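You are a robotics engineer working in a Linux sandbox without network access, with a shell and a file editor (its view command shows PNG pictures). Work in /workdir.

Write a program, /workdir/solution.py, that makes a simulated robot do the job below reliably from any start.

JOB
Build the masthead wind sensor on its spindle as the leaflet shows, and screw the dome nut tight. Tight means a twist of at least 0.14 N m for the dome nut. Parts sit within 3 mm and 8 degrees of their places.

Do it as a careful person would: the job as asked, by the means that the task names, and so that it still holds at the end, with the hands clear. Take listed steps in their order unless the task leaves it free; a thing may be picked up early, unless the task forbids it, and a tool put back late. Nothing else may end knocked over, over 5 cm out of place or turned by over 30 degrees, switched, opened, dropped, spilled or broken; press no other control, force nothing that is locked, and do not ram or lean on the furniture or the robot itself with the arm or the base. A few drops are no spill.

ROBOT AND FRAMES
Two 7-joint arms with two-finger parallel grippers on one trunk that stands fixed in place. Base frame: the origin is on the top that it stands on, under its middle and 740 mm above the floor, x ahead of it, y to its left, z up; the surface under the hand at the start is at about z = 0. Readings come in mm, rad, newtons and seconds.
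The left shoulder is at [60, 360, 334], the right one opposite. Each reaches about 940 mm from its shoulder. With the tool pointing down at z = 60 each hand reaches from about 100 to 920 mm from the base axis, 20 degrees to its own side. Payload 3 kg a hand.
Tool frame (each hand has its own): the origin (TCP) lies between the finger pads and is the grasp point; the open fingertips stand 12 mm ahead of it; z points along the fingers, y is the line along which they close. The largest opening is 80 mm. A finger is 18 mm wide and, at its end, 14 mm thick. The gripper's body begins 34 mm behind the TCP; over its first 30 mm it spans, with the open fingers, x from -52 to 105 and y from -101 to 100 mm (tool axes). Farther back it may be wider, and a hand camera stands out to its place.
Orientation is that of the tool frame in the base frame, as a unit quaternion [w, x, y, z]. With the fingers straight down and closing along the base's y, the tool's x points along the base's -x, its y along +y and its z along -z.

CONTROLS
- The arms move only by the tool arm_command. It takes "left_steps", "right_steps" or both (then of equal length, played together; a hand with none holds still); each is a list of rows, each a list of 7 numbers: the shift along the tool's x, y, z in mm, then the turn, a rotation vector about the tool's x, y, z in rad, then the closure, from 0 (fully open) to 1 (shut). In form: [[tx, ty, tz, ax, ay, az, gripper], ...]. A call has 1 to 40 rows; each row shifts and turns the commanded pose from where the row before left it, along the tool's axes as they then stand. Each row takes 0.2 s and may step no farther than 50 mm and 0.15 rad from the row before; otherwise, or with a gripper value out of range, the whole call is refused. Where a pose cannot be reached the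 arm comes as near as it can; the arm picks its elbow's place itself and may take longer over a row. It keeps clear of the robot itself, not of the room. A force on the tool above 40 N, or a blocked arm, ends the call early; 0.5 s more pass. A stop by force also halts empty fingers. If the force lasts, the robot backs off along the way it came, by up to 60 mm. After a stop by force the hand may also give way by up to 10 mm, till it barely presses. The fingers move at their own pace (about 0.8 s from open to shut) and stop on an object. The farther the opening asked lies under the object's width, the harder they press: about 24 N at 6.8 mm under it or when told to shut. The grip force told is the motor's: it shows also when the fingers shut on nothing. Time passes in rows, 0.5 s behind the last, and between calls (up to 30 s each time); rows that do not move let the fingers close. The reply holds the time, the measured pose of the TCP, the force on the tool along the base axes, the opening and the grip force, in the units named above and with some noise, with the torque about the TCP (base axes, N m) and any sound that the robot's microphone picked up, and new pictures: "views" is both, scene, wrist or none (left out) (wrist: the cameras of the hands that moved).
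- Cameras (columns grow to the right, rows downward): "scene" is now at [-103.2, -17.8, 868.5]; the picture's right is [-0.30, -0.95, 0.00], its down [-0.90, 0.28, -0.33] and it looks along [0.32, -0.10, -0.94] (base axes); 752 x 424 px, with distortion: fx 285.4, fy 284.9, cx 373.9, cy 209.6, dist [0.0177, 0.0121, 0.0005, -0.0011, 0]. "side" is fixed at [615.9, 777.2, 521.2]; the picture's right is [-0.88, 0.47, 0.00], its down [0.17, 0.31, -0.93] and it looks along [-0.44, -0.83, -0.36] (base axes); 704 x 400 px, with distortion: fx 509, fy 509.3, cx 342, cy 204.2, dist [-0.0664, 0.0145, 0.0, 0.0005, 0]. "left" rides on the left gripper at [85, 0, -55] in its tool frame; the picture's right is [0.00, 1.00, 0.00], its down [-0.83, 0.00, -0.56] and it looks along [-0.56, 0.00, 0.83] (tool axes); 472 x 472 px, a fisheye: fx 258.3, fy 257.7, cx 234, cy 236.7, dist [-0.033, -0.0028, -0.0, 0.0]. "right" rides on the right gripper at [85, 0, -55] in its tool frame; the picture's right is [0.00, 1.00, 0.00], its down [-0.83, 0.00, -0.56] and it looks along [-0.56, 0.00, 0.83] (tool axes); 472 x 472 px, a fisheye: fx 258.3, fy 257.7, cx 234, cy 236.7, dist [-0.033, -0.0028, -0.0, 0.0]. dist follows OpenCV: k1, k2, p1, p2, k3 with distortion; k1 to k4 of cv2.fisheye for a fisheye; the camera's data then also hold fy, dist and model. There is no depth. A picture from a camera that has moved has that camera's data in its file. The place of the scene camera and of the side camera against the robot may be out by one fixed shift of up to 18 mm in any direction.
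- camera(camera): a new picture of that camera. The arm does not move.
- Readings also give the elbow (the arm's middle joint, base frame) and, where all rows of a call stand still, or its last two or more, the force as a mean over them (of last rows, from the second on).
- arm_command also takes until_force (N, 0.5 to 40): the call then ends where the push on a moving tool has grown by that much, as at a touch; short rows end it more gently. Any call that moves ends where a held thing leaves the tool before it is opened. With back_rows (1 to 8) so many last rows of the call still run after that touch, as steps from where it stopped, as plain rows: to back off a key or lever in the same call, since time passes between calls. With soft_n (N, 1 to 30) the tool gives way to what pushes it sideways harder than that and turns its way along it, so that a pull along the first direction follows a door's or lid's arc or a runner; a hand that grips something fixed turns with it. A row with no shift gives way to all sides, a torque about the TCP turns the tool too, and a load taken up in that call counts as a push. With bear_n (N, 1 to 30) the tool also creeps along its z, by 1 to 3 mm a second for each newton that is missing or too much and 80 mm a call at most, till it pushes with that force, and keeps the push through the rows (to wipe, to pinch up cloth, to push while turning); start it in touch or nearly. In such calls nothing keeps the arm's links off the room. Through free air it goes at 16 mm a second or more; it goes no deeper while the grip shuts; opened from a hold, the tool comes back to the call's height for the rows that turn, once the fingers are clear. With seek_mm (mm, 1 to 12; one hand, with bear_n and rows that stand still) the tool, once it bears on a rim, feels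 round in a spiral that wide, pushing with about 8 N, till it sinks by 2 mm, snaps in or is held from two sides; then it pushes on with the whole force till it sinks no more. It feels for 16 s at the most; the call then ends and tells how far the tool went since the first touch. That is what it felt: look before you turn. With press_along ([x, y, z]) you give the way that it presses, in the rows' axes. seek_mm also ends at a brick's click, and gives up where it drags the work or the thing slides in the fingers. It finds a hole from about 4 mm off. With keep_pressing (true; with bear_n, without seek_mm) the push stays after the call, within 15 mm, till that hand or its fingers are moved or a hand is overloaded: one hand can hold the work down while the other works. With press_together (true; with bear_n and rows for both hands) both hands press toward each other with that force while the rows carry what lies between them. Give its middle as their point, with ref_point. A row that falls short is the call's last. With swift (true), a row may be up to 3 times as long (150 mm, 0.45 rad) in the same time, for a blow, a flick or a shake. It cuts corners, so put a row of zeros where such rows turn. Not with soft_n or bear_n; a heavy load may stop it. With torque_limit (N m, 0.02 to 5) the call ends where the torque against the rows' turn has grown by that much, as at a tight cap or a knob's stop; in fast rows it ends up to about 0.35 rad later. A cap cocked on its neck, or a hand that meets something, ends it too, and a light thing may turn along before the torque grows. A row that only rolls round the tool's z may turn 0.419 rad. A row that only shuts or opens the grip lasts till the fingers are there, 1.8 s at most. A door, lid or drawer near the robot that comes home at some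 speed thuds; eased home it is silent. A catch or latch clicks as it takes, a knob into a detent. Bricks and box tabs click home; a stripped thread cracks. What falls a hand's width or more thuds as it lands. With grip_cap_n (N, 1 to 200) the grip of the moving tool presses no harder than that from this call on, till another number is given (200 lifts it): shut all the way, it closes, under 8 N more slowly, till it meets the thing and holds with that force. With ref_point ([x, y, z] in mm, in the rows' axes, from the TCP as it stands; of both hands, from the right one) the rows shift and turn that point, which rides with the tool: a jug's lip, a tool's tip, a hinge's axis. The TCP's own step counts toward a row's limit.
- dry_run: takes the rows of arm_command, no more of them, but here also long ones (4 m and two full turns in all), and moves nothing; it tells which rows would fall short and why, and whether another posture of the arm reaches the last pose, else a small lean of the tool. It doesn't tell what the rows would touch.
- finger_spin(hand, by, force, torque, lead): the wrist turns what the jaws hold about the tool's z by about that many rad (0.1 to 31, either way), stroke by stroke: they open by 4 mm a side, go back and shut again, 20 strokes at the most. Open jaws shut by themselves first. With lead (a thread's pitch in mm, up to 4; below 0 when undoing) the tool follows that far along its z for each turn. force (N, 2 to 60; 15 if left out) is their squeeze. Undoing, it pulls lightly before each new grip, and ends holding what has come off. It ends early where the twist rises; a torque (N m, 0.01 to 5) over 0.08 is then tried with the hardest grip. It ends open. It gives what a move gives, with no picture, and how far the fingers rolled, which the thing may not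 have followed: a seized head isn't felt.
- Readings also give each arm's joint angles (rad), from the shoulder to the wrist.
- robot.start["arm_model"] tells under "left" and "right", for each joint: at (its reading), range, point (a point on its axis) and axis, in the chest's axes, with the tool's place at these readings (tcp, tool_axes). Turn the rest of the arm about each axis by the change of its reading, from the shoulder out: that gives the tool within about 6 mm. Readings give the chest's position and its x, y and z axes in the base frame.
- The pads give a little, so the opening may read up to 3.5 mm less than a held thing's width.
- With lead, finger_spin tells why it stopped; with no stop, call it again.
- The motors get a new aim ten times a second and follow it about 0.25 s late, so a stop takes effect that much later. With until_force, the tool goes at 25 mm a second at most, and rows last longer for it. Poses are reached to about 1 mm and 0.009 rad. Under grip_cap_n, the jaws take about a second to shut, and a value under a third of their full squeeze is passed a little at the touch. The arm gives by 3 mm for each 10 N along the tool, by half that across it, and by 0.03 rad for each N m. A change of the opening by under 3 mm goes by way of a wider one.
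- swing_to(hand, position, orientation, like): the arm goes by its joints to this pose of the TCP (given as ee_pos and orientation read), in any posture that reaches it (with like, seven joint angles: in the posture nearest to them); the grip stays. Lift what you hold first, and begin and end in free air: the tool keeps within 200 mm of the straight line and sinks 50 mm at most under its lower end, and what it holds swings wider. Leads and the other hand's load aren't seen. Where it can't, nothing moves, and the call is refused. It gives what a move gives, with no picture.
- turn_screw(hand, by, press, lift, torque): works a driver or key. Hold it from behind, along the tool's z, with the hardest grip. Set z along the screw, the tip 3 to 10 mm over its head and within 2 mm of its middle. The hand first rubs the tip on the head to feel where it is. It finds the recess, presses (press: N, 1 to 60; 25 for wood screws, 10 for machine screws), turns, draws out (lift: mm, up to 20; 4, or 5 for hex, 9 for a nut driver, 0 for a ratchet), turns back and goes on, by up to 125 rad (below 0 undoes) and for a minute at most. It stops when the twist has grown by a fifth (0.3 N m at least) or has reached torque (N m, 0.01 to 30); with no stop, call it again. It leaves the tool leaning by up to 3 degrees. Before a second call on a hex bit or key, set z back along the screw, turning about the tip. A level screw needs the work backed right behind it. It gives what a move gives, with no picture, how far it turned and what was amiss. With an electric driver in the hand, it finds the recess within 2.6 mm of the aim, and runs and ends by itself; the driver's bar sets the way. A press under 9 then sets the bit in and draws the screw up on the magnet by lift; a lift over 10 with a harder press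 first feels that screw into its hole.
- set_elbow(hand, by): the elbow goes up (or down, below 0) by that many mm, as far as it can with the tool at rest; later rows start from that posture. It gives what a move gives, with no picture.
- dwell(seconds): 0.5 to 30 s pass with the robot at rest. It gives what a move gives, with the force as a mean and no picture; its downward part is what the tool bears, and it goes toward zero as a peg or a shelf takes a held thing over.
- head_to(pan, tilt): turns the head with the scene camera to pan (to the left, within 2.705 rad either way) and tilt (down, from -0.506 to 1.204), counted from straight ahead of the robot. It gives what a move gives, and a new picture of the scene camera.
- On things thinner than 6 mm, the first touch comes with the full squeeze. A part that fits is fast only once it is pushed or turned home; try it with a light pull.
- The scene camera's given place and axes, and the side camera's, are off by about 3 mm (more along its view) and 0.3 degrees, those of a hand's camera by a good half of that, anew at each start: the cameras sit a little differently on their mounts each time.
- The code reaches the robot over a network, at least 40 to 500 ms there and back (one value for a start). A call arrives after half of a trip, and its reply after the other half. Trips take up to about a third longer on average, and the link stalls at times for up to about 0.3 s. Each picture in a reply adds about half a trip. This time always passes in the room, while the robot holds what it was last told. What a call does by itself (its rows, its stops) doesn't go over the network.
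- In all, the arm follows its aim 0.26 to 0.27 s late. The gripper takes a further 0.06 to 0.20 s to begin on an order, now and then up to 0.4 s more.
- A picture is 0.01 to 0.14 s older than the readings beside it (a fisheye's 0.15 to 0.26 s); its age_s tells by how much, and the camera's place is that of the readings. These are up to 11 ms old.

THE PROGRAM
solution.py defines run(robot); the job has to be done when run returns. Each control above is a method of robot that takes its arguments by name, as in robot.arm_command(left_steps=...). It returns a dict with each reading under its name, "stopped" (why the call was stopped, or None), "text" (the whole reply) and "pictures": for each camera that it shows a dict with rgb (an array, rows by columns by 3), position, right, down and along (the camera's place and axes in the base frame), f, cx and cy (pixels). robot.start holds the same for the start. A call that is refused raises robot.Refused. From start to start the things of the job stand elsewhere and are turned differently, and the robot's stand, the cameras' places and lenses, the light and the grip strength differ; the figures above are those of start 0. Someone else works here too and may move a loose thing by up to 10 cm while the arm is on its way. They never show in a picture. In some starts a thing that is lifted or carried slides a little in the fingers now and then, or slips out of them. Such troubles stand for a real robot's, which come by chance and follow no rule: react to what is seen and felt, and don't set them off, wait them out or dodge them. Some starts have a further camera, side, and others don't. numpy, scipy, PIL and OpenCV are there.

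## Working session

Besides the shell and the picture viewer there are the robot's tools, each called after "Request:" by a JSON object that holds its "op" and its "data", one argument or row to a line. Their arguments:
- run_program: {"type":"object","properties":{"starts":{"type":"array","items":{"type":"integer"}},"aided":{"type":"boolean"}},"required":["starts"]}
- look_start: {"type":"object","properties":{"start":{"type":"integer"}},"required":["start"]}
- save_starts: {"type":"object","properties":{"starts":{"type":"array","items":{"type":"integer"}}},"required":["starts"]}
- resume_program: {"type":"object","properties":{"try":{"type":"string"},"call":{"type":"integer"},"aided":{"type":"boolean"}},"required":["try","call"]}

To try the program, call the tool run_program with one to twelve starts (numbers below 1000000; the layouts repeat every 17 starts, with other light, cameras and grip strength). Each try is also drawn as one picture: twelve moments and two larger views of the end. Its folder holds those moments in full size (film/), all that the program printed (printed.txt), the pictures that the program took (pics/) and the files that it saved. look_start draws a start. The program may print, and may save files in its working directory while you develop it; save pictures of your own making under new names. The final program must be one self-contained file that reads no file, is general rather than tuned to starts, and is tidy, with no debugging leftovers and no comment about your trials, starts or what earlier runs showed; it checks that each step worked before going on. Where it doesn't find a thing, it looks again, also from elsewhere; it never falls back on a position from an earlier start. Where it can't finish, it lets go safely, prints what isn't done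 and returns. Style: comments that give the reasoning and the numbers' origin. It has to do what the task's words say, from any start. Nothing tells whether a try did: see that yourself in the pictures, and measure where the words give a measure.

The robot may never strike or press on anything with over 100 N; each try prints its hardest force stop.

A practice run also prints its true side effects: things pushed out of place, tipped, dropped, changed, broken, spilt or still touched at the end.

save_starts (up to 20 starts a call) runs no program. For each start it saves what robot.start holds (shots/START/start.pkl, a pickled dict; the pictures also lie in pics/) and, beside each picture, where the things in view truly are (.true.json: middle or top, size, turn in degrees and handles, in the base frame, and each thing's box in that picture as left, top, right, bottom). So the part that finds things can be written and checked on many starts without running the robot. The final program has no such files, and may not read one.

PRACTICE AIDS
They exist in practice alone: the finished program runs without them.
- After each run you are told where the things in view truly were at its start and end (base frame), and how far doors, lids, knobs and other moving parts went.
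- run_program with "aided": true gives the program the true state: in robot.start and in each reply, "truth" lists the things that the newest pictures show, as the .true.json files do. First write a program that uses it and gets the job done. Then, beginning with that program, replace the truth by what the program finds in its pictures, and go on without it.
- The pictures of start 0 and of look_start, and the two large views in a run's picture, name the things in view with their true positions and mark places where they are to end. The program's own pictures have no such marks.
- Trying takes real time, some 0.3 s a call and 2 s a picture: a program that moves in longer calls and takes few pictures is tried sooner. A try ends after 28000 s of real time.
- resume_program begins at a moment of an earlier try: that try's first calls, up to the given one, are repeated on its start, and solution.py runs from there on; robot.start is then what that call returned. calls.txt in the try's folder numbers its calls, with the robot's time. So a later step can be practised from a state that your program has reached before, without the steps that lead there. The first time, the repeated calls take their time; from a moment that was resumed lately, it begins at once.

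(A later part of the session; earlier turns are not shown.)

```bash
cd /workdir && cat src/e_look.py src/f_hands.py
```

```text
# ---------------------------------------------------------------------------------------------
# Looking: where the things are, and where a camera has to be to see them
# ---------------------------------------------------------------------------------------------
BENCH = (30, -640), (720, 640)       # the corners of the stretch of bench that is searched
KIT = ('vane hub', 'nose weight', 'tail fin', 'spacer collar', 'cup hub', 'cup arm 1', 'cup arm 2', 'cup arm 3', 'dome nut')


class Part:
    def __init__(self, name):
        self.name, self.kind = name, name.rstrip(' 123')
        self.shape, self.T = SHAPES[self.kind], None
        self.mounted = False
        self.hub, self.socket, self.seated = None, None, None       # a mounted arm's hub, socket, and pose on that hub
        self.sure = False       # its pose is good enough to plan a grasp by

    @property
    def middle(self):
        return apply(self.T, self.shape.mid)


class Watcher(Mover):
    def __init__(self, robot):
        super().__init__(robot)
        self.parts, self.base, self.fixtures = {name: Part(name) for name in KIT}, None, []

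    def set_part(self, part, T):
        part.T = T
        if T is None:
            self.room.forget(part.name)
        else:
            self.room.put(part.name, apply(T, part.shape.cloud), 2.5)

    def set_base(self, T):
        self.base = T
        self.room.put('base', apply(T, np.vstack([box_cloud((-42, 42), (-50, 50), (0, 5.2), 5), tube_cloud((0, 0, 5), (0, 0, HOUSING_TOP), 19.5, 4)])), 2.5)
        self.room.put('spindle', apply(T, tube_cloud((0, 0, HOUSING_TOP), (0, 0, SPINDLE_TOP), 4, 3)), 2.5)

    def blockers(self, *save):
        return [(BASE, self.base)] + self.fixtures + [(p.shape, p.T) for p in self.parts.values() if p not in save and p.T is not None]

    def loose_parts(self):
        return [p for p in self.parts.values() if not p.mounted]

    # -- taking the cameras somewhere ---------------------------------------------------------
    def vantage(self, arm, point, rate, distances, skip=()):
        """Take the hand's camera to the place round `point` that rate(azimuth, elevation, distance,
        roll) finds cheapest, among those with a free line of sight. False if there is none."""
        wishes = np.array([(a, e, d, r) for a in range(-180, 180, 15) for d in distances
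                           for e, r in ((15, 180), (28, 180), (42, 180), (56, 180), (72, 180), (85, 0), (65, 0), (45, 0))])
        poses = np.array([eye_pose(point, *w) for w in wishes])
        eyes = (poses @ CAMERA)[:, :3, 3]
        sight = point + np.linspace(0.25, 0.9, 14)[:, None] * (eyes - point)[:, None]
        hand = HAND_BALLS[:, :3] @ poses[:, :3, :3].transpose(0, 2, 1) + poses[:, None, :3, 3]
        ok = np.flatnonzero((self.room.ball_gap(sight, 6., skip) > 0) & (arm.other.gap_to(hand, HAND_BALLS[:, 3]) > 18))
        ok = ok[self.room.hand_gap(poses[ok], arm.opening, floor=CRUISE) > 8]
        costs = np.array([rate(*w) for w in wishes[ok]])
        return self.go_to_best(arm, poses[ok], costs)

    def sweep(self, spots):
        """Pictures of the bench: each hand looks at these spots (x, y, elevation, distance) on its own side."""
        views = []
        for arm in self.arms if self.left.T[0, 3] > self.right.T[0, 3] else self.arms[::-1]:
            self.park(arm.other)
            for x, y, elevation, distance in spots:
                wishes = [(a, more) for more in (0, 70, 140) for a in (0, -45, 45, -90)]
                poses = np.array([eye_pose(np.array([x, arm.side * y, 0.]), arm.side * a, elevation, distance + more) for a, more in wishes])
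                ok = self.room.hand_gap(poses, arm.opening) > 8
                if self.go_to_best(arm, poses[ok], np.array([abs(a) / 90 + more / 50 for a, more in wishes])[ok]):
                    views += self.pictures(arm)
        return views

    def close_ups(self, point, wishes, skip, distances=(150, 190, 250, 320)):
        """Pictures of a point by the nearer hand, one for each wished elevation, from sides well apart."""
        for arm in sorted(self.arms, key=lambda a: -a.side * point[1]):
            self.park(arm.other)
            views = []
            for elevation in wishes:
                def rate(a, e, d, r):
                    way = (eye_pose(point, a, e, d, r) @ CAMERA)[:3, 3] - point
                    return abs(e - elevation) / 25 + d / 70 + sum(max(0, 60 - angle(way, v.T[:3, 3] - point)) / 12 for v in views)
                if self.vantage(arm, point, rate, distances, skip):
                    views += self.pictures(arm)
            if len(views) == len(wishes):
                return views
        raise Setback('no place to look from')

    # -- finding things -----------------------------------------------------------------------
    def find_fixtures(self, views):
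        """The leaflet, the base and the racks. Nothing is kept unless all of them are seen."""
        plan, half_turn, found = BenchPlan(views, *BENCH), np.arange(-90, 90, 5), []
        # Of the leaflet only the foot is matched, which lies in the same place for every view.
        for shape, solid, turns in ((LEAFLET, block((0, 70), (-210, 210), (0, 1), 'plain'), np.arange(-45, 46, 3)),
                                    (BASE, block((-42, 42), (-50, 50), (0, 5), 'plain'), half_turn),
                                    *[(rack, rack.solids[0], half_turn) for rack in RACKS[::-1]]):
            fits = [(share, *fit(shape, T, views, (6, 6, 0.01, 0.01, 0.01, 4), COARSE, found))
                    for share, T in plan.candidates([solid], np.eye(4), turns, 2)]
            share, T, score = max(fits, key=lambda f: f[0] + f[2])
            if share + score < 0.75:
                return False
            found.append((shape, T))
            plan.take_out(shape, T)
        (_, leaflet), (_, base), *racks = found
        self.fixtures = [(LEAFLET, leaflet)] + racks
        self.set_base(base)
        self.room.put('racks', np.vstack([apply(T, box_cloud(*np.c_[s.corners.min(0), s.corners.max(0)], 5)) for s, T in racks]), 3)
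        side = np.vstack([np.linspace((0, 0), (152, 263), 30), np.linspace((152, 263), (193, 0), 8)])
        self.room.put('leaflet', apply(leaflet, [(x, y, z) for x, z in side for y in range(-210, 211, 10)]), 9)
        return True

    def settle(self, kind, T, views, blockers, rounds=COARSE):
        """Fit a loose part near pose T, in the four nearest views that show it. It is taken to lie
        flat unless the pictures speak against that: it may lean on the base plate or a neighbour."""
        shape, keys = SHAPES[kind], apply(T, SHAPES[kind].cloud[::20])
        views = sorted((v for v in views if v.shows(keys, blockers).mean() > 0.5), key=lambda v: norm(v.T[:3, 3] - T[:3, 3]))[:4]
        T, score = fit(shape, laid_flat(kind, T), views, (4, 4, 0.1, 0.5, 0.5, 12), rounds, blockers)
        if kind in SOCKETS and score > 0.2:
            T, score = best_fit(shape, socket_turns(kind, T), views, (1, 1, 0.1, 0.1, 0.1, 12), blockers, COARSE[2:])
        if len(views) > 1 and score > 0.2:
            tilted, better = fit(shape, T, views, (3, 3, 3, 12, 12, 8), rounds, blockers)
            if better > score + 0.07:
                return tilted, better
        return T, score

    def likeliest(self, kind, plan, close):
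        """(worth, pose, usual) of the place where the plan's views best show a part of that kind.
        In far views the unusual ways of lying are hard to tell, so they count less."""
        guesses, best, tries = [], (0., None, False), 5 if close else 3
        for k, rest in enumerate(RESTS[kind]):
            turns = [0] if kind in ROUND and abs(rest[2, 2]) > 0.99 else np.arange(0, 360, 12)
            guesses += [(0.7 * share - (k > 0) * (0.05 if close else 0.15), k, T)
                        for share, T in plan.candidates(SHAPES[kind].solids, rest, turns, tries) if share > 0.1]
        for share, k, T in sorted(guesses, key=lambda g: -g[0])[:2 * tries]:
            if share + 0.8 > best[0]:       # edge scores hardly exceed 0.8
                T, score = self.settle(kind, T, plan.views, plan.blockers, COARSE if close else COARSE[1:])
                if share + score > best[0]:
                    best = share + score, T, k == 0
        return best

    def find_parts(self, views, parts, around=None, reach=0.):
        """Place those of the parts that these views show, on the whole bench or (from close views)
        within reach of a point; return the others. In shade white passes for grey and grey for black,
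        so the most certain part is placed first, and its spot is then closed to the others."""
        close = around is not None
        plan = BenchPlan(views, *((around[:2] - reach, around[:2] + reach) if close else BENCH), self.blockers(*parts))
        missing, options = list(parts), {}
        for shape, T in plan.blockers[1:]:
            if shape not in RACKS:
                plan.take_out(shape, T)
        if self.parts['tail fin'] in parts:         # it stands in a rack; for the others the racks are left out
            options['tail fin'] = self.likeliest('tail fin', plan, close)
        for shape, T in self.fixtures[1:]:
            plan.take_out(shape, T)
        while missing:
            options = {kind: options.get(kind) or self.likeliest(kind, plan, close) for kind in dict.fromkeys(p.kind for p in missing)}
            part = max(missing, key=lambda p: options[p.kind][0])
            worth, T, usual = options.pop(part.kind)
            part.dbg = (usual, worth)  #D
            if worth < 0.65:        # true parts come to 0.9 and more, chance likenesses to 0.6
                break
            self.set_part(part, T)
            plan.take_out(part.shape, T)
            part.sure = close or (usual and worth > 1.)
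            missing.remove(part)
            options = {kind: o for kind, o in options.items() if o[1] is None or norm(apply(o[1], SHAPES[kind].mid) - part.middle) > 60}
        return missing

    def calibrate(self):
        """Each camera sits a millimetre or two off its nominal place, which is more than the play of
        a bore on the spindle. Pictures of the base from several sides tell the seats and the base's pose."""
        found, views = [], {}
        for arm in sorted(self.arms, key=lambda a: -np.abs(a.q - REST).max()):
            self.park(arm.other)
            views[arm], centre = [], apply(self.base, (0, 0, 70))
            for wish in ((-80, 56, 180), (-135, 28, 180), (-30, 28, 180), (-100, 45, 0)):
                def rate(a, e, d, r):
                    return (abs(wrap(a - arm.side * wish[0])) + 2 * abs(e - wish[1]) + abs(r - wish[2]) / 3 + d / 3) / 40
                if self.vantage(arm, centre, rate, (170, 210), ('base', 'spindle')):
                    views[arm] += self.pictures(arm)
            T, score = fit(BASE, self.base, views[arm], (8, 8, 0.01, 0.01, 0.01, 5), COARSE + FINE, self.blockers()[1:], arm.seat)
            print('cal', arm.name, len(views[arm]), round(score, 2), T[:2, 3], arm.seat[:3], deg(arm.seat[3:]))  #D
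            if len(views[arm]) < 3 or score < 0.5:
                raise Setback('the base was not seen well enough')
            found.append(T)
        self.set_base(shift(*np.mean([T[:2, 3] for T in found], 0), 0) @ turn(EZ, heading(sum(T[:3, 0] for T in found))))
        for arm in self.arms:
            fit(BASE, self.base, views[arm], (0.01,) * 6, FINE, self.blockers()[1:], arm.seat)
        return views[self.left] + views[self.right]

    def search(self, parts):
        """Look over the whole bench from 270 mm up, and for what is missing again from other spots.
        Until the parts are found the hands keep over the tallest one, the fin in its rack."""
        self.room.put('unseen', box_cloud((150, 700), (-600, 600), (64, 65), 25), 10)
        views = []
        try:
            for spots in (((400, 150, 85, 270), (280, 400, 85, 270), (170, 130, 85, 270)),
                          ((520, 330, 70, 330), (150, 560, 85, 400), (60, 190, 85, 330), (330, 30, 85, 300))):
                views += self.sweep(spots)
                missing = self.find_parts(views, parts)
                if not missing:
                    break
        finally:
            self.room.forget('unseen')
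        for part in missing:
            self.set_part(part, None)
        return views

    def survey(self):
        # Until the leaflet is found, the hands keep over its height wherever it could stand.
        self.room.put('unseen', box_cloud((330, 800), (-450, 450), (0, 275), 30), 10)
        views = []
        for spots in (((500, 170, 65, 460), (230, 200, 85, 410)), ((600, 330, 55, 520), (300, 40, 85, 450), (230, 400, 85, 420))):
            views += self.sweep(spots)
            if self.find_fixtures(views):
                break
        else:
            raise Setback('the base, the leaflet or a rack is not to be seen')
        views += self.search(self.loose_parts())
        views += self.calibrate()
        for view in views:
            view.T = view.mount @ twist(view.seat)
        for part in self.loose_parts():
            if part.T is not None:
                self.set_part(part, self.settle(part.kind, part.T, views, self.blockers(part), COARSE[1:])[0])
        for part in self.loose_parts():
            # What touches something else may lean on it, or have been mixed up with it.
            part.sure = part.sure and (part.kind == 'tail fin' or self.room.cloud((part.name,))[2].query(apply(part.T, part.shape.cloud))[0].min() > 6)
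        return views

    def inspect(self, part):
        """Find the part anew in two close pictures. Look-alikes next to it are found anew with it."""
        point = part.middle
        others = [p for p in self.loose_parts() if p is not part and p.T is not None and norm(p.middle - point) < 75
                  and p.shape.solids[0].colour == part.shape.solids[0].colour]
        views = self.close_ups(point, (72, 50), tuple(p.name for p in (part, *others)))
        self.dbgviews = views  #D
        # Whoever moves a thing takes it 100 mm at most; 50 more take in all of its outline.
        for p in self.find_parts(views, [part, *others], point, 150.):
            p.sure = False
        return part.sure
# ---------------------------------------------------------------------------------------------
# Grasps, and plans for taking a part up and bringing it somewhere
# ---------------------------------------------------------------------------------------------
HOVER = 45.          # mm over a grasp: the part is then in the middle of the hand's picture
PLAY = 5.            # mm between each open finger and the part; a part's place is known to about 1 mm
SQUEEZE = 2.         # mm by which a margin may be broken, slowly and by feel, where nothing else will do
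SHOVE = 60.          # mm that a part is pushed: more than the fingers need beside it
STANDOFF = 170.      # mm that a hand backs away from a hand-over before it may swing freely

# T is the tool's pose in the part's frame; a part can be mounted only from a `final` grasp.
Grasp = collections.namedtuple('Grasp', 'T width cost final')
# One end of a carry: the arm holds the part, which is at pose T. It comes straight from, and goes
# back to, the place in free air that the shift `away` leads to; there it has posture q.
Station = collections.namedtuple('Station', 'cost arm grasp T away q')
# Where the two stations are of different arms, the part changes hands at the meeting.
Plan = collections.namedtuple('Plan', 'pick setting meeting')


def fingertip_depth(lean):
    """The fingers end 12 mm ahead of the TCP and are 18 mm wide."""
    return 12 * abs(np.cos(rad(lean))) + 9 * abs(np.sin(rad(lean)))


def astride(x, tips, lean, flip, roll=0):
    """The fingers on both sides of a part's bar at x, down to the height `tips`."""
    height = tips + fingertip_depth(lean)
    return about((0, 0, 3.6), turn(EX, roll)) @ shift(x + (height - 3.6) * np.tan(rad(lean)), 0, height) @ turn(EY, lean) @ turn(EZ, flip) @ DOWN


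def grasp_choices(kind):
    flips = (0, 180)
    if kind == 'cup arm':
        # It is mounted from above by its bar. It lies with that side sideways, so one hand takes it
        # across the cup's rim and passes it to the other.
        def rim(side, height, roll, lean, flip):
            return shift(*CUP_MIDDLE) @ turn(EX, -90 * side) @ turn(EZ, roll) @ up(height) @ turn(EY, lean) @ turn(EZ, flip) @ DOWN
        return ([Grasp(astride(10, 1, lean, flip), 7.4, abs(lean) / 30, True) for lean in (0, -10, -20) for flip in flips]
                + [Grasp(rim(side, 2.5 if side > 0 else 1 + fingertip_depth(lean), roll, lean, flip), 2 * CUP_RADIUS, abs(roll) / 40 + abs(lean - 14) / 60, False)
                   for side in (1, -1) for roll in (0, 15, -15, 30, -30, 45, -45) for lean in (0, 14, 28) for flip in flips])
    if kind == 'nose weight':
        # By the bar close to the peg, the fingertips just over the hub's deck; else by the round weight.
        return ([Grasp(astride(x, 1, lean, flip), 8., abs(lean) / 30 + flip / 400 + (14 - x) / 8, True)
                 for x in (14, 10) for lean in (0, 12, 25, -10, -20) for flip in flips]
                + [Grasp(astride(37, -2, lean, flip, roll), 14.5, 1 + abs(lean) / 40, roll == 0)
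                   for roll in range(0, 360, 30) for lean in (0, 15, 30, -20) for flip in flips]
                + [Grasp(astride(16, 0.6, lean, flip, roll), 7.2, 1 + abs(lean) / 40, False)
                   for roll in (90, -90, 70, -70, 110, -110) for lean in (0, -15, -30) for flip in flips])
    if kind == 'tail fin':
        # Astride the bar, as near to the peg as the rack allows; by the blade if the arms get no nearer.
        return ([Grasp(astride(x, -5, lean, flip), 8., abs(lean) / 30 + flip / 400 + (x - 25) / 30, True)
                 for x in (25, 40, 55) for lean in (0, 12, 24, -12) for flip in flips]
                + [Grasp(astride(90, 0, lean, flip), 2.4, 3 + abs(lean) / 40, True) for lean in (0, 20, 40) for flip in flips]
                + [Grasp(astride(x, 0.6, lean, flip, roll), 7., abs(lean) / 40, False)
                   for x in (25, 58) for roll in (90, -90) for lean in (0, 15, -15) for flip in flips])
    # Round parts are held across their drum. The two lowest sit so far down the spindle that it
    # would meet the palm; leaning by 42 degrees lets it pass between the palm and the camera. The
    # nut is held high, so that the fingers stay over the cups while they turn it.
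    drum = SHAPES[kind].solids[0].corners
    best = {'cup hub': 0, 'dome nut': 0}.get(kind, 42)
    holds = [(lean, 6.5 if kind == 'dome nut' and lean == 0 else 1.8) for lean in (0, 20, 35, 42, 58, -25, -42, -58, 90, -90, 122, -122, 138, -138, 180)]
    grasps = []
    for lean, tips in holds + [(lean, 8.) for lean in (35, 42, 50) if kind in SOCKETS]:
        depth = tips + fingertip_depth(lean)
        height = depth if abs(lean) <= 90 else drum[:, 2].max() - depth
        final = lean == 0 if kind == 'dome nut' else best * 0.8 <= lean < 60
        cost = min(abs(lean - best) / 40, 0.6) + 0.7 * (tips == 8)
        grasps += [Grasp(turn(EZ, a) @ up(height) @ DOWN @ turn(EY, lean), 2 * drum[:, 0].max(), cost, final) for a in range(0, 360, 10)]
    return grasps


@functools.cache
def grasps_of(kind):
    """The choices in which the opened hand stays clear of the part itself."""
    room, high = Room(), up(1000)
    room.put(kind, apply(high, SHAPES[kind].cloud), 1.5)
    return [g for g in grasp_choices(kind) if room.hand_gap(high @ g.T, g.width + 2 * PLAY, far=1.)[0] > 0]


def hands_fit(giver, taker, margin=4.):
    """Whether the taker's hand stays clear of the giver's, open or shut, as it comes in along its
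    fingers and the giver then leaves along its own."""
    room, high = Room(), up(1000)
    room.put('hand', apply(high @ giver.T, np.vstack([box_cloud(*np.c_[m - h, m + h], 5) for opening in (giver.width, giver.width + 2 * PLAY)
                                                      for m, h in zip(*hand_boxes(opening))])), margin)
    coming = [taker.T @ up(-d) for d in (0, 12, 25, 50)]
    leaving = [shift(*giver.T[:3, 2] * d) @ taker.T for d in (0, 12, 25, 50)]
    return all(room.hand_gap(high @ np.array(T), opening, far=1.).min() > 0
               for T, opening in ((leaving, taker.width), (coming, taker.width + 2 * PLAY)))


class Planner(Watcher):
    def stroke(self, arm, q, *poses):
        """The postures along straight rows from posture q through the poses, if they are clear."""
        path = arm.follow(q, poses)
        return path if path is not None and self.arm_gap(arm, path, True).min() > 0 else None

    def stations(self, part, grasps, places, rise=None, touched=None, arms=None):
        """The ways to hold the part at these places, which are (pose, cost); the cheapest first. With
        `rise` the hand comes straight down by so many mm; on the bench it may also come along its
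        fingers. `touched` names a thing that the fingertips come close to."""
        ways = [(g, T, cost, (rise or HOVER) * EZ) for g in grasps for T, cost in places if (T @ g.T)[2, 2] < -0.5]
        if rise is None and part.kind != 'tail fin':
            ways += [(g, T, cost + 0.5, -HOVER * (T @ g.T)[:3, 2]) for g, T, cost, _ in ways if (T @ g.T)[2, 2] > -0.95]
        tools, away = np.array([T @ g.T for g, T, *_ in ways]).reshape(-1, 4, 4), np.array([shift(*way[3]) for way in ways]).reshape(-1, 4, 4)
        gap = np.full(len(ways), 8.)
        for width in {g.width for g in grasps}:
            i = [k for k, way in enumerate(ways) if way[0].width == width]
            for share in np.linspace(0, 1, int((rise or HOVER) / 15) + 1):
                moved = (np.eye(4) + share * (away[i] - np.eye(4))) @ tools[i]
                gap[i] = np.minimum(gap[i], self.room.hand_gap(moved, width + 2 * PLAY, (part.name, touched), 8.))
                i = [k for k in i if gap[k] > -SQUEEZE]
        free, found = np.flatnonzero(gap > -SQUEEZE), []
        for arm in (arms or self.arms) if len(free) else ():
            for k, q, cost in zip(free, *self.postures(arm, away[free] @ tools[free], True)):
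                grasp, T, extra, _ = ways[k]
                tight, across = (8 - gap[k]) / 8 + 1.5 * max(0, -gap[k]), max(0, -arm.side * T[1, 3]) / 300
                found.append(Station(cost + extra + grasp.cost + tight + across, arm, grasp, T, away[k], q))
        return sorted((s for s in found if np.isfinite(s.cost)), key=lambda s: s.cost)

    def works(self, station):
        return self.stroke(station.arm, station.q, station.T @ station.grasp.T) is not None

    def carry(self, picks, settings):
        """The best pick and setting that one hand can do in one grasp."""
        pairs = [(p, s) for p in picks for s in settings if p.arm is s.arm and p.grasp is s.grasp]
        pairs.sort(key=lambda pair: pair[0].cost + pair[1].cost + 0.15 * np.abs(pair[0].q - pair[1].q).max())
        return next((Plan(*pair, None) for pair in pairs[:40] if self.works(pair[0]) and self.works(pair[1])), None)

    def meeting(self, giver, given, taker, taken):
        """Where in the air the part can change hands: the giver's station, and the taker's posture
        at its standoff. The hands come from their own sides and, as far as they can, from above."""
        left, right = [g.T[:3, 2] for g in ((given, taken) if giver is self.left else (taken, given))]
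        y = unit(right - left)
        z = unit(-left - right) if angle(left, right) < 170 else unit(np.cross(y, given.T[:3, 1]))
        upright = pose([np.cross(y, z), y, z]) @ shift(*-given.T[:3, 3])
        wishes = self.random.uniform((200, -200, 150, -35, -80, -50), (480, 200, 300, 35, 30, 50), (400, 6))
        poses = np.array([shift(*w[:3]) @ turn(EZ, w[5]) @ turn(EX, w[3]) @ turn(EY, w[4]) @ upright for w in wishes])
        for grasp in (given, taken):
            for back in (0, STANDOFF / 2, STANDOFF):
                poses = poses[self.room.hand_gap(poses @ grasp.T @ up(-back), 60, far=21., floor=CRUISE) > 20]
        for batch in np.array_split(poses, len(poses) // 40 + 1)[:4] if len(poses) else ():
            (q1, cost1), (q2, cost2) = self.postures(giver, batch @ given.T, True), self.postures(taker, batch @ taken.T, True)
            cost = cost1 + cost2 + batch[:, 2, 3] / 150     # low, in case it should fall
            for k in [k for k in np.argsort(cost)[:8] if np.isfinite(cost[k])]:
                out = self.stroke(giver, q1[k], batch[k] @ given.T @ up(-STANDOFF))
                back = self.stroke(taker, q2[k], batch[k] @ taken.T @ up(-STANDOFF))
                if out is not None and back is not None and min(giver.gap_beside(out, q2[k]), taker.gap_beside(back, q1[k])) > 0:
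                    return Station(cost[k], giver, given, batch[k], np.eye(4), q1[k]), back[-1]
        return None

    def relay(self, picks, settings):
        """The best pick and setting by different hands, and their meeting."""
        pairs, fits, failed = [(p, s) for p in picks[:60] for s in settings[:60] if p.arm is not s.arm], {}, 0
        for pick, setting in sorted(pairs, key=lambda pair: pair[0].cost + pair[1].cost):
            key = id(pick.grasp), id(setting.grasp)
            if key not in fits:
                fits[key] = hands_fit(pick.grasp, setting.grasp)
            if fits[key] and failed < 6 and self.works(pick) and self.works(setting):
                meeting = self.meeting(pick.arm, pick.grasp, setting.arm, setting.grasp)
                if meeting:
                    return Plan(pick, setting, meeting)
                failed += 1
        return None

    def spare_places(self, part, rests):
        """(pose, cost) for laying the part down out of the way: on open bench, beyond the fin's sweep."""
        spots = np.array([(x, y, 10.) for x in range(200, 561, 30) for y in range(-420, 421, 30)])
        room = np.minimum(self.room.cloud((part.name,))[2].query(spots)[0], norm(spots - self.base[:3, 3], axis=1) - 140)
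        cost = (np.maximum(0, 130 - room) / 30 + norm(spots - (360, 0, 10), axis=1) / 300)[room > 55]
        spots, places = spots[room > 55], []
        for _ in range(min(4, len(spots))):
            k = cost.argmin()
            places += [(shift(*spots[k, :2], 0) @ turn(EZ, a) @ rest, cost[k] + extra) for rest, extra in rests for a in range(0, 360, 60)]
            cost = cost + 5 * (norm(spots - spots[k], axis=1) < 100)
        return places

    def plan_shove(self, part):
        """Where no grasp fits, the fingertips can still push the part toward open bench.
        Returns the station behind the part and the shift of the push, or None."""
        cloud, middle = apply(part.T, part.shape.cloud), part.middle * (1, 1, 0)
        _, margins, tree = self.room.cloud((part.name,))

        def room(points):
            d, j = tree.query(points)
            return (d - margins[j]).min()
        starts = []
        for a in range(0, 360, 15):
            frame = shift(*middle) @ turn(EZ, a)
            if all(room(cloud + d * frame[:3, 0]) > min(room(cloud), 1) - 1 for d in (8, 20, 40, SHOVE)):
                local = apply(inv(frame), cloud)
                behind = local[np.abs(local[:, 1]) < 24, 0].min() - 17
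                cost = max(0, 110 - room(middle[None] + SHOVE * frame[:3, 0] + 20 * EZ)) / 12
                starts += [(frame @ shift(behind, 0, h), cost + h / 5) for h in (0, 5)]      # on the bench, or on the base plate
        holds = [Grasp(turn(EZ, skew) @ up(1.5 + fingertip_depth(lean)) @ turn(EY, lean) @ turn(EZ, flip) @ DOWN, 0., abs(skew) / 40 + abs(lean) / 60, False)
                 for skew in (0, 25, -25) for lean in (0, 18, 32, -25) for flip in (0, 180)]
        for start in self.stations(part, holds, starts, HOVER)[:30]:
            push, tool = shift(*start.T[:3, 0] * (SHOVE + 8)), start.T @ start.grasp.T
            way = [up(h) @ shift(*push[:3, 3] * share) @ tool for share, h in ((0, 0), (0.3, 0), (0.6, 0), (1, 0), (1, HOVER / 2), (1, HOVER))]
            if self.room.hand_gap(np.array(way), 2 * PLAY, (part.name,)).min() > -SQUEEZE and self.stroke(start.arm, start.q, *way) is not None:
                return start, push
        return None
```

```bash
cd /workdir && cat src/g_carry.py src/h_job.py
```

```text
# ---------------------------------------------------------------------------------------------
# Taking parts up, passing them from hand to hand, and laying them down
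# ---------------------------------------------------------------------------------------------
SEEN = 0.4          # the edge score of a thing in a close picture: 0.55 and more if it is there, under 0.3 if not


class Handler(Planner):
    def reach(self, arm, q, T):
        if not self.travel(arm, q, T):
            raise Setback(f'no free way for the {arm.name} arm')

    def back_out(self, arm):
        self.glide(arm, arm.exit, step=15)
        arm.exit = None

    def shut_on(self, arm, part, T, width):
        """Close the fingers on the part, which is at pose T, and check that they have it."""
        self.grip(arm, 0)
        print('shut', arm.name, part.name, arm.opening, width)  #D
        if not width - 3.5 < arm.opening < width + 2:
            self.grip(arm, width + 2 * PLAY)
            raise Setback(f'the fingers did not close on the {part.name} as planned')
        arm.part, arm.held, arm.width = part, inv(arm.T) @ T, arm.opening
        self.set_part(part, None)

    def let_go(self, arm):
        part, arm.part = arm.part, None
        self.set_part(part, arm.T @ arm.held)
        self.grip(arm, arm.width + 2 * PLAY)

    def measure_held(self, arm, views):
        """Fit the held part anew; returns by how much it was off (mm, degrees). The pads keep it
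        in the middle, but it can slide along them and pivot between them."""
        shape, T, sigma, axes = arm.part.shape, arm.T @ arm.held, (3, 1.5, 3, 3, 8, 3), arm.T[:3, :3]
        found, score = fit(shape, T, views, sigma, COARSE + FINE, self.blockers(), axes=axes)
        if score < 0.6 or apart(T, found, shape.mid)[0] > 2:
            slid = [arm.T @ shift(x, 0, z) @ turn(EY, a) @ arm.held for a in (0, 15, -15, 35, -35) for x, z in ((0, 0), (6, 0), (-6, 0), (0, 6))]
            found, score = best_fit(shape, [found] + slid, views, sigma, self.blockers(), axes=axes)
        print('held', arm.part.name, len(views), diff(inv(arm.T) @ found, arm.held), round(score, 2)); snap(self, 'held', views, [(shape, found)])  #D
        if score < SEEN:
            raise Setback(f'the {arm.part.name} is not seen in the hand')
        arm.held = inv(arm.T) @ found
        return apart(T, found, shape.mid)

    def take(self, part, pick):
        arm, grasp = pick.arm, pick.grasp
        self.park(arm.other)
        self.grip(arm, grasp.width + 2 * PLAY)
        self.reach(arm, pick.q, pick.away @ pick.T @ grasp.T)
        # The part may have been moved since it was last seen; and only from here is it seen exactly.
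        part.sure, views = False, self.pictures(arm)
        T, score = fit(part.shape, part.T, views, (4, 4, 0.5, 2, 2, 6), COARSE + FINE, self.blockers(part))
        print('hover', part.name, arm.name, diff(T, part.T), round(score, 2)); snap(self, 'hover', views, [(part.shape, T)])  #D
        if score < SEEN + 0.05 or apart(T, part.T, part.shape.mid)[0] > 5:
            raise Setback(f'the {part.name} is not where it was')
        self.set_part(part, T)
        # The fit mustn't take the fingertips into the bench.
        goal = up(max(0, (pick.T @ grasp.T)[2, 3] - (T @ grasp.T)[2, 3])) @ T @ grasp.T
        arm.exit = pick.away @ goal
        self.glide(arm, arm.exit)
        self.move(arm, goal, step=5, until_force=6)
        if apart(arm.T, goal)[0] > 2.5:
            arm.shunned.append(pick.q)
            raise Setback(f'the hand was held up on its way to the {part.name}')
        self.shut_on(arm, part, T, grasp.width)
        self.back_out(arm)
        self.measure_held(arm, self.pictures(arm))

    def hand_over(self, part, station, standoff, grasp):
        giver, taker = station.arm, station.arm.other
        self.reach(giver, station.q, station.T @ station.grasp.T)
        self.grip(taker, grasp.width + 2 * PLAY)
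        self.room.put(part.name, apply(giver.T @ giver.held, part.shape.cloud), 10)
        self.reach(taker, standoff, station.T @ grasp.T @ up(-STANDOFF))
        taker.exit = taker.aim
        for back in (50, 25):
            self.glide(taker, giver.T @ giver.held @ grasp.T @ up(-back))
            self.measure_held(giver, self.pictures(giver, taker))
            if not hands_fit(station.grasp._replace(T=inv(giver.held)), grasp, 1.):
                raise Setback(f'the {part.name} sits too badly in the fingers to be passed on')
        if not self.move(taker, giver.T @ giver.held @ grasp.T, step=5, until_force=4):
            raise Setback('the hands met on their way to each other')
        self.feel(giver)
        self.shut_on(taker, part, giver.T @ giver.held, grasp.width)
        giver.part, giver.exit, taker.exit = None, giver.aim @ up(-STANDOFF), None
        self.grip(giver, giver.width + 2 * PLAY)
        self.back_out(giver)
        self.measure_held(taker, self.pictures(taker, giver))

    def fetch(self, part, plan):
        """Bring the part into the hand and the grasp in which it is to be set down."""
        self.take(part, plan.pick)
        if plan.meeting:
            self.hand_over(part, *plan.meeting, plan.setting.grasp)

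    def set_down(self, setting):
        arm, part = setting.arm, setting.arm.part
        self.park(arm.other)
        self.reach(arm, setting.q, setting.away @ setting.T @ setting.grasp.T)
        arm.exit = arm.aim
        lowest = apply(arm.aim @ arm.held, part.shape.corners)[:, 2].min()
        self.move(arm, up(-lowest - 2) @ arm.aim, step=5, until_force=3)
        self.let_go(arm)
        part.sure = False
        self.back_out(arm)

    def lay_down(self, arm):
        """Free the hand on open bench: in the way the part usually lies, or else as it hangs."""
        part, grasp = arm.part, Grasp(inv(arm.held), arm.width, 0., False)
        rests = [(rest, k / 2) for k, rest in enumerate(RESTS[part.kind]) if (part.kind, k) != ('tail fin', 0)]
        rests.append((lying(part.shape, pose((DOWN @ arm.held)[:3, :3])), 2))
        for height in (0, 4, 10):       # where it has slid, the fingertips may stand out beyond it
            settings = self.stations(part, [grasp], self.spare_places(part, [(up(height) @ T, c) for T, c in rests]), HOVER, arms=[arm])
            for setting in filter(self.works, settings[:10]):
                return self.set_down(setting)
        raise Setback(f'no place to lay the {part.name} down')

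    def shove(self, part, start, push):
        arm, tool = start.arm, start.T @ start.grasp.T
        self.park(arm.other)
        self.grip(arm, 2 * PLAY)
        self.reach(arm, start.q, start.away @ tool)
        arm.exit, part.sure = arm.aim, False
        self.move(arm, tool, step=5, until_force=5)
        if apart(arm.T, tool)[0] > 2.5:
            arm.shunned.append(start.q)
            raise Setback(f'the fingers did not get behind the {part.name}')
        self.move(arm, push @ tool, step=5, until_force=8)
        self.set_part(part, shift(*(arm.T - tool)[:2, 3], 0) @ part.T)
        arm.exit = start.away @ arm.aim
        self.back_out(arm)

    def locate(self, part):
        """Look for the part round where it was last known, and then over the whole bench."""
        if part.T is not None:
            self.set_part(part, laid_flat(part.kind, part.T) if part.middle[2] > 45 else part.T)
        if part.T is None or not self.inspect(part):
            self.search(self.loose_parts())
            if part.T is None or not self.inspect(part):
                raise Setback(f'the {part.name} is not to be found')
# ---------------------------------------------------------------------------------------------
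# The job. The leaflet's order is that of KIT. Seen from above it has the fin to the robot's left,
# the nose to its right, and one cup arm toward it.
# ---------------------------------------------------------------------------------------------
# Heights of the round parts' undersides. The nut first meets its thread 3 mm under the spindle's top.
SEATS = {'vane hub': HOUSING_TOP, 'spacer collar': HOUSING_TOP + HUB_HEIGHT,
         'cup hub': HOUSING_TOP + HUB_HEIGHT + COLLAR_HEIGHT, 'dome nut': SPINDLE_TOP - 3}
HUB_OF = {'nose weight': 'vane hub', 'tail fin': 'vane hub', 'cup arm': 'cup hub'}


def socket_pose(hub, k):
    """The pose of an arm in socket k, on its hub. The peg bottoms with the bar 1 mm over the deck."""
    return turn(EZ, 360 * k / SOCKETS[hub.kind]) @ shift(SOCKET_RADIUS, 0, HUB_DECK + 1)


def cheapest_grasps(stations, count):
    return list({id(s.grasp): s.grasp for s in stations}.values())[:count]


class Builder(Handler):
    def __init__(self, robot):
        super().__init__(robot)
        self.headings = {'vane hub': 90, 'cup hub': 180}        # of the fin, and of one cup arm

    # -- where things go ----------------------------------------------------------------------
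    def seat_of(self, kind, yaw):
        return shift(*self.base[:2, 3], SEATS[kind]) @ turn(EZ, yaw)

    def arms_on(self, hub):
        return [p for p in self.parts.values() if p.mounted and p.hub is hub]

    def places_for(self, part):
        """The (pose, cost) in which the part may be mounted."""
        if part.kind in SOCKETS:
            return [(self.seat_of(part.kind, self.headings[part.kind] + a), 0) for a in range(0, 360, 360 // SOCKETS[part.kind])]
        if part.kind in ROUND:
            return [(self.seat_of(part.kind, a), 0) for a in range(0, 360, 40)]
        hub = self.parts[HUB_OF[part.kind]]
        free = [hub.T @ socket_pose(hub, k) for k in set(range(SOCKETS[hub.kind])) - {p.socket for p in self.arms_on(hub)}]
        if part.kind == 'nose weight':
            free = [max(free, key=lambda T: abs(wrap(heading(T[:3, 0]) - self.headings[hub.kind])))]
        return [(T, 0) for T in free]

    def rise(self, part, place):
        """How far over its place the part is 25 mm clear of the spindle's top."""
        return SPINDLE_TOP + 25 - apply(place, part.shape.corners)[:, 2].min()

    def picks(self, part):
        return self.stations(part, grasps_of(part.kind), [(part.T, 0)])

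    def plan_mount(self, part):
        picks, places = self.picks(part), self.places_for(part)
        grasps, rise = [g for g in grasps_of(part.kind) if g.final], self.rise(part, places[0][0])
        # An upright round part can be put down and taken anew; the others may have to change hands.
        if part.kind in ROUND and part.T[2, 2] > 0.8:
            return self.carry(picks, self.stations(part, cheapest_grasps([p for p in picks if p.grasp.final], 24), places, rise))
        settings = self.stations(part, grasps, places, rise, HUB_OF.get(part.kind))
        return self.carry(picks, settings) or self.relay(picks, settings)

    def plan_aside(self, part):
        """A plan to move the part to open bench, if possible to lie there in its usual way."""
        picks, rests = self.picks(part), [(rest, k) for k, rest in enumerate(RESTS[part.kind]) if (part.kind, k) != ('tail fin', 0)]
        return self.carry(picks, self.stations(part, cheapest_grasps(picks, 8), self.spare_places(part, rests), HOVER))

    def hemmed_in(self, part):
        """Whether the arms that are mounted before this part will bar the hands' way to it."""
        earlier = KIT[:KIT.index(part.name)]
        if 'nose weight' not in earlier or norm(part.middle - self.base[:3, 3]) > 280:
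            return False
        arms = [('vane hub', kind, self.headings['vane hub'] + a + off) for kind, a in (('nose weight', 180), ('tail fin', 0)) for off in (-15, 0, 15)]
        arms += [('cup hub', 'cup arm', a) for a in range(0, 360, 30) if 'cup hub' in earlier]
        self.room.put('rotors', np.vstack([apply(self.seat_of(hub, a) @ socket_pose(self.parts[hub], 0), SHAPES[kind].cloud[::2])
                                           for hub, kind, a in arms]), 4)
        free = any(self.works(pick) for pick in self.picks(part)[:10] if pick.cost < 4)
        self.room.forget('rotors')
        return not free

    def choose_heading(self):
        """The vane turns freely. It is built as the leaflet has it, unless no hand could bring the
        long fin from its rack into a socket on that side."""
        hub, nose, fin = (self.parts[name] for name in KIT[:3])
        lie, wish = (hub.T, nose.T), self.headings['vane hub']
        for off in (0, -20, 20, -40, 40, -70, 70, 180, -110, 110, 0):
            self.headings['vane hub'] = wish + off
            for part in (hub, nose):
                self.record(part, self.places_for(part)[0][0])
            plan = self.plan_mount(fin)
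            for part, T in zip((hub, nose), lie):
                part.mounted = False
                self.set_part(part, T)
            if plan:
                break

    def record(self, part, T):
        """Note the part as mounted at pose T."""
        part.mounted = True
        self.set_part(part, T)
        if part.kind in HUB_OF:
            hub = part.hub = self.parts[HUB_OF[part.kind]]
            part.seated = inv(hub.T) @ T
            part.socket = min(range(SOCKETS[hub.kind]), key=lambda k: apart(socket_pose(hub, k), part.seated)[0])

    # -- measuring on the spindle -------------------------------------------------------------
    def measure_rotors(self, views):
        """The hubs turn freely, at any touch. Each is fitted together with the arms that it carries."""
        held = [(a.part.shape, a.T @ a.held) for a in self.arms if a.part]
        for hub in (self.parts[kind] for kind in SOCKETS if self.parts[kind].mounted):
            arms, yaw, sigma = self.arms_on(hub), heading(hub.T[:3, 0]), (0.3, 0.3, 0.5, 0.3, 0.3, 5)
            shape = Shape(*hub.shape.solids, *[solid.moved(p.seated) for p in arms for solid in p.shape.solids])
            shape.mid, blockers = hub.shape.mid, self.blockers(hub, *arms) + held
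            T, score = fit(shape, self.seat_of(hub.kind, yaw), views, sigma, COARSE + FINE, blockers)
            if score < 0.55 or not arms:
                turns = np.arange(0, 360 if arms else 360 / SOCKETS[hub.kind], 10)
                turned, better = best_fit(shape, [self.seat_of(hub.kind, yaw + a) for a in turns], views, sigma, blockers, COARSE[1:])
                if better > score + 0.03:
                    T, score = turned, better
            print('rotor', hub.name, diff(T, hub.T), round(heading(T[:3, 0]), 1), round(score, 2))  #D
            if score > SEEN:
                self.set_part(hub, T)
                for p in arms:
                    self.set_part(p, T @ p.seated)

    def observe(self, worker, path, part, T):
        """Put the other hand's camera where it sees the part's foot, at pose T, past the working hand
        and at right angles to that hand's own camera. A bar is best seen from its side."""
        point, tool = T[:3, 3], T @ inv(worker.held)
        keys = apply(T, part.shape.cloud[norm(part.shape.cloud, axis=1) < 25][::4])
        own = (tool @ CAMERA)[:3, 3] - point

        def rate(a, e, d, r):
            eye = (eye_pose(point, a, e, d, r) @ CAMERA)[:3, 3]
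            return (4 * hand_hides(tool, worker.opening, eye, keys, 2).mean() + 3 * (1 - np.sin(rad(angle(eye - point, own))))
                    + d / 80 + abs(e - 25) / 40 + 2 * (part.kind in HUB_OF) * abs(unit(eye - point) @ T[:3, 0]))
        worker.claim = np.vstack([path[::max(1, len(path) // 3)], path[-1]])
        found = self.vantage(worker.other, point, rate, (160, 210, 270, 340), ('spindle',))
        worker.claim = None
        if not found:
            raise Setback('no place to watch from')

    def check_place(self, part, place, views):
        """Fit a part that has been let go in its place. Returns its pose if it is seen there."""
        T, score = best_fit(part.shape, [place, up(5) @ place], views, (1, 1, 3, 4, 4, 4), self.blockers(part))
        print('placed', part.name, diff(T, place), round(score, 2)); snap(self, 'placed', views, [(part.shape, T)])  #D
        return T if score > SEEN else None

    # -- mounting -----------------------------------------------------------------------------
    def insert(self, part, setting):
        """Line the held part up over its place in both hands' pictures, and lower it until it bears."""
        arm, place, rise = setting.arm, setting.T, self.rise(part, setting.T)
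        hub = self.parts.get(HUB_OF.get(part.kind))
        # It is lined up 4 mm over its first contact: with the deck, or with the spindle's top.
        gap = 4 + (PEG_LENGTH if hub else SPINDLE_TOP - place[2, 3])
        self.park(arm.other)
        self.reach(arm, setting.q, setting.away @ place @ setting.grasp.T)
        path = self.stroke(arm, arm.q, place @ setting.grasp.T)
        if path is None:
            raise Setback(f'the {arm.name} arm cannot go down from this posture')
        self.observe(arm, path, part, up(gap) @ place)
        arm.exit = arm.aim

        def measure():
            nonlocal place
            views, before = self.pictures(arm, arm.other), place
            off = self.measure_held(arm, views)
            if hub:
                on_hub = inv(hub.T) @ place
                self.measure_rotors(views)
                place = min((hub.T @ turn(EZ, a) @ on_hub for a in range(0, 360, 360 // SOCKETS[hub.kind])), key=lambda T: apart(T, before)[0])
                if apart(place, setting.T)[1] > 20:
                    raise Setback(f'the {hub.name} has turned')
            return max(off[0] / 1.5, off[1] / 3, apart(place, before)[0] / 1.5)
        measure()
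        for _ in range(4):
            for _ in range(3):
                arm.exit = up(rise) @ place @ inv(arm.held)
                self.glide(arm, up(gap) @ place @ inv(arm.held), step=12)
                if measure() < 1:
                    break
            self.glide(arm, up(gap - 1) @ place @ inv(arm.held))
            # A bore rubs on the spindle with up to 5 N; over 5 N a bar begins to pivot in the fingers.
            self.move(arm, up(-3) @ place @ inv(arm.held), step=4, until_force=5 if hub or part.kind == 'dome nut' else 12)
            print('down', part.name, diff(arm.T @ arm.held, place), arm.force)  #D
            if (arm.T @ arm.held)[2, 3] - place[2, 3] < 2.5:
                return place
            self.glide(arm, up(gap + place[2, 3] - (arm.T @ arm.held)[2, 3]) @ arm.aim, step=12)
            measure()
        raise Setback(f'the {part.name} does not go into its place')

    def release(self, part, arm, place):
        self.let_go(arm)
        part.sure = False
        self.back_out(arm)
        views = self.pictures(arm, arm.other)
        self.measure_rotors(views)
        if part.kind in HUB_OF:
            place = min((T for T, _ in self.places_for(part)), key=lambda T: apart(T, place)[0])
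        T = self.check_place(part, place, views)
        if T is None:
            raise Setback(f'the {part.name} has not stayed in its place')
        self.record(part, T)

    def make_way(self, part):
        """The part can't be mounted from where it lies: move it, or the neighbour that bars the way."""
        mover, plan = part, self.plan_aside(part)
        near = [p for p in self.loose_parts() if p is not part and p.T is not None and norm(p.middle - part.middle) < 130]
        for other in sorted(near, key=lambda p: norm(p.middle - part.middle)) if plan is None else ():
            self.room.forget(other.name)
            bars = any(map(self.works, self.picks(part)[:10]))
            self.set_part(other, other.T)
            mover, plan = other, self.plan_aside(other) if bars else None
            if plan:
                break
        if plan:
            self.fetch(mover, plan)
            return self.set_down(plan.setting)
        plan = self.plan_shove(part) if part.kind != 'tail fin' else None
        if plan is None:
            raise Setback(f'no hand gets at the {part.name}')
        self.shove(part, *plan)

    def clear(self, part):
        """One step toward having the part where it can be taken up in its turn. True once it is."""
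        if not part.sure:
            self.locate(part)
        if not self.hemmed_in(part):
            return True
        self.make_way(part)
        return False

    def mount(self, part):
        """One step toward mounting the part. True once it is mounted."""
        if not part.sure:
            self.locate(part)
        plan = self.plan_mount(part)
        if plan is None:
            self.make_way(part)
            return False
        print('plan', part.name, plan.pick.arm.name, round(plan.pick.cost, 1), plan.setting.arm.name, round(plan.setting.cost, 1))  #D
        self.fetch(part, plan)
        arm, place = plan.setting.arm, self.insert(part, plan.setting)
        if part.kind == 'dome nut':
            self.robot.last and checkpoint(self, 'nut_on')  #D
            self.screw(arm, part)
        else:
            self.release(part, arm, place)
        return True

    # -- the nut ------------------------------------------------------------------------------
    def screw(self, arm, nut):
        self.park(arm.other)
        arm.part = None
        for _ in range(10):
            reply = self.note(self.robot.finger_spin(hand=arm.name, by=6.3, force=15, torque=0.2, lead=1.25), arm)
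            show(self, arm, 'spin'); print(reply['fingers rolled'], truth_of(self, 'dome nut'), truth_of(self, 'cup hub'), truth_of(self, 'vane hub'))  #D
            arm.closure = 1 - arm.opening / 80
            self.glide(arm, shift(*self.base[:2, 3], max(arm.T[2, 3], 156)) @ turn(EZ, heading(-arm.T[:3, 0])) @ DOWN)
            if reply['stopped']:
                break
        self.record(nut, self.seat_of(nut.kind, 0))

    # -- the whole job ------------------------------------------------------------------------
    def recover(self):
        """Get both hands out of tight places, and free them."""
        for arm in sorted(self.arms, key=lambda a: a.part is not None):
            arm.claim = None
            if arm.exit is not None:
                if arm.part is None:
                    self.grip(arm, max(arm.opening, min(arm.width + 2 * PLAY, 80 * (1 - arm.closure) + 2 * PLAY)))
                goal, arm.exit = arm.exit, None
                self.move(arm, goal, step=8)
        for arm in self.arms:
            if arm.part:
                self.lay_down(arm)

    def persist(self, step, *args, tries=10):
        """Repeat the step until it returns true. After a setback, things are put in order first."""
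        why = None
        for _ in range(tries):
            try:
                if why:
                    self.recover()
                    why = None
                if step(*args):
                    return
            except (Setback, self.robot.Refused) as setback:
                why = setback
                print(f'Setback: {why}.')
        raise Setback(why or 'too many steps')

    def build(self):
        self.persist(self.survey, tries=2)
        self.robot.last and checkpoint(self, 'survey')  #D
        self.prepare()
        self.assemble()

    def prepare(self):
        for name in KIT[:3]:
            if not self.parts[name].sure:
                self.persist(lambda: self.locate(self.parts[name]) or True, tries=3)
        self.choose_heading()
        for part in self.parts.values():
            self.persist(self.clear, part, tries=6)
        self.robot.last and (checkpoint(self, 'prepared'), flush('prepared'))  #D

    def assemble(self):
        for part in self.loose_parts():
            self.persist(self.mount, part)
            self.robot.last and (checkpoint(self, part.name.replace(' ', '')), flush(part.name.replace(' ', '')))  #D
```

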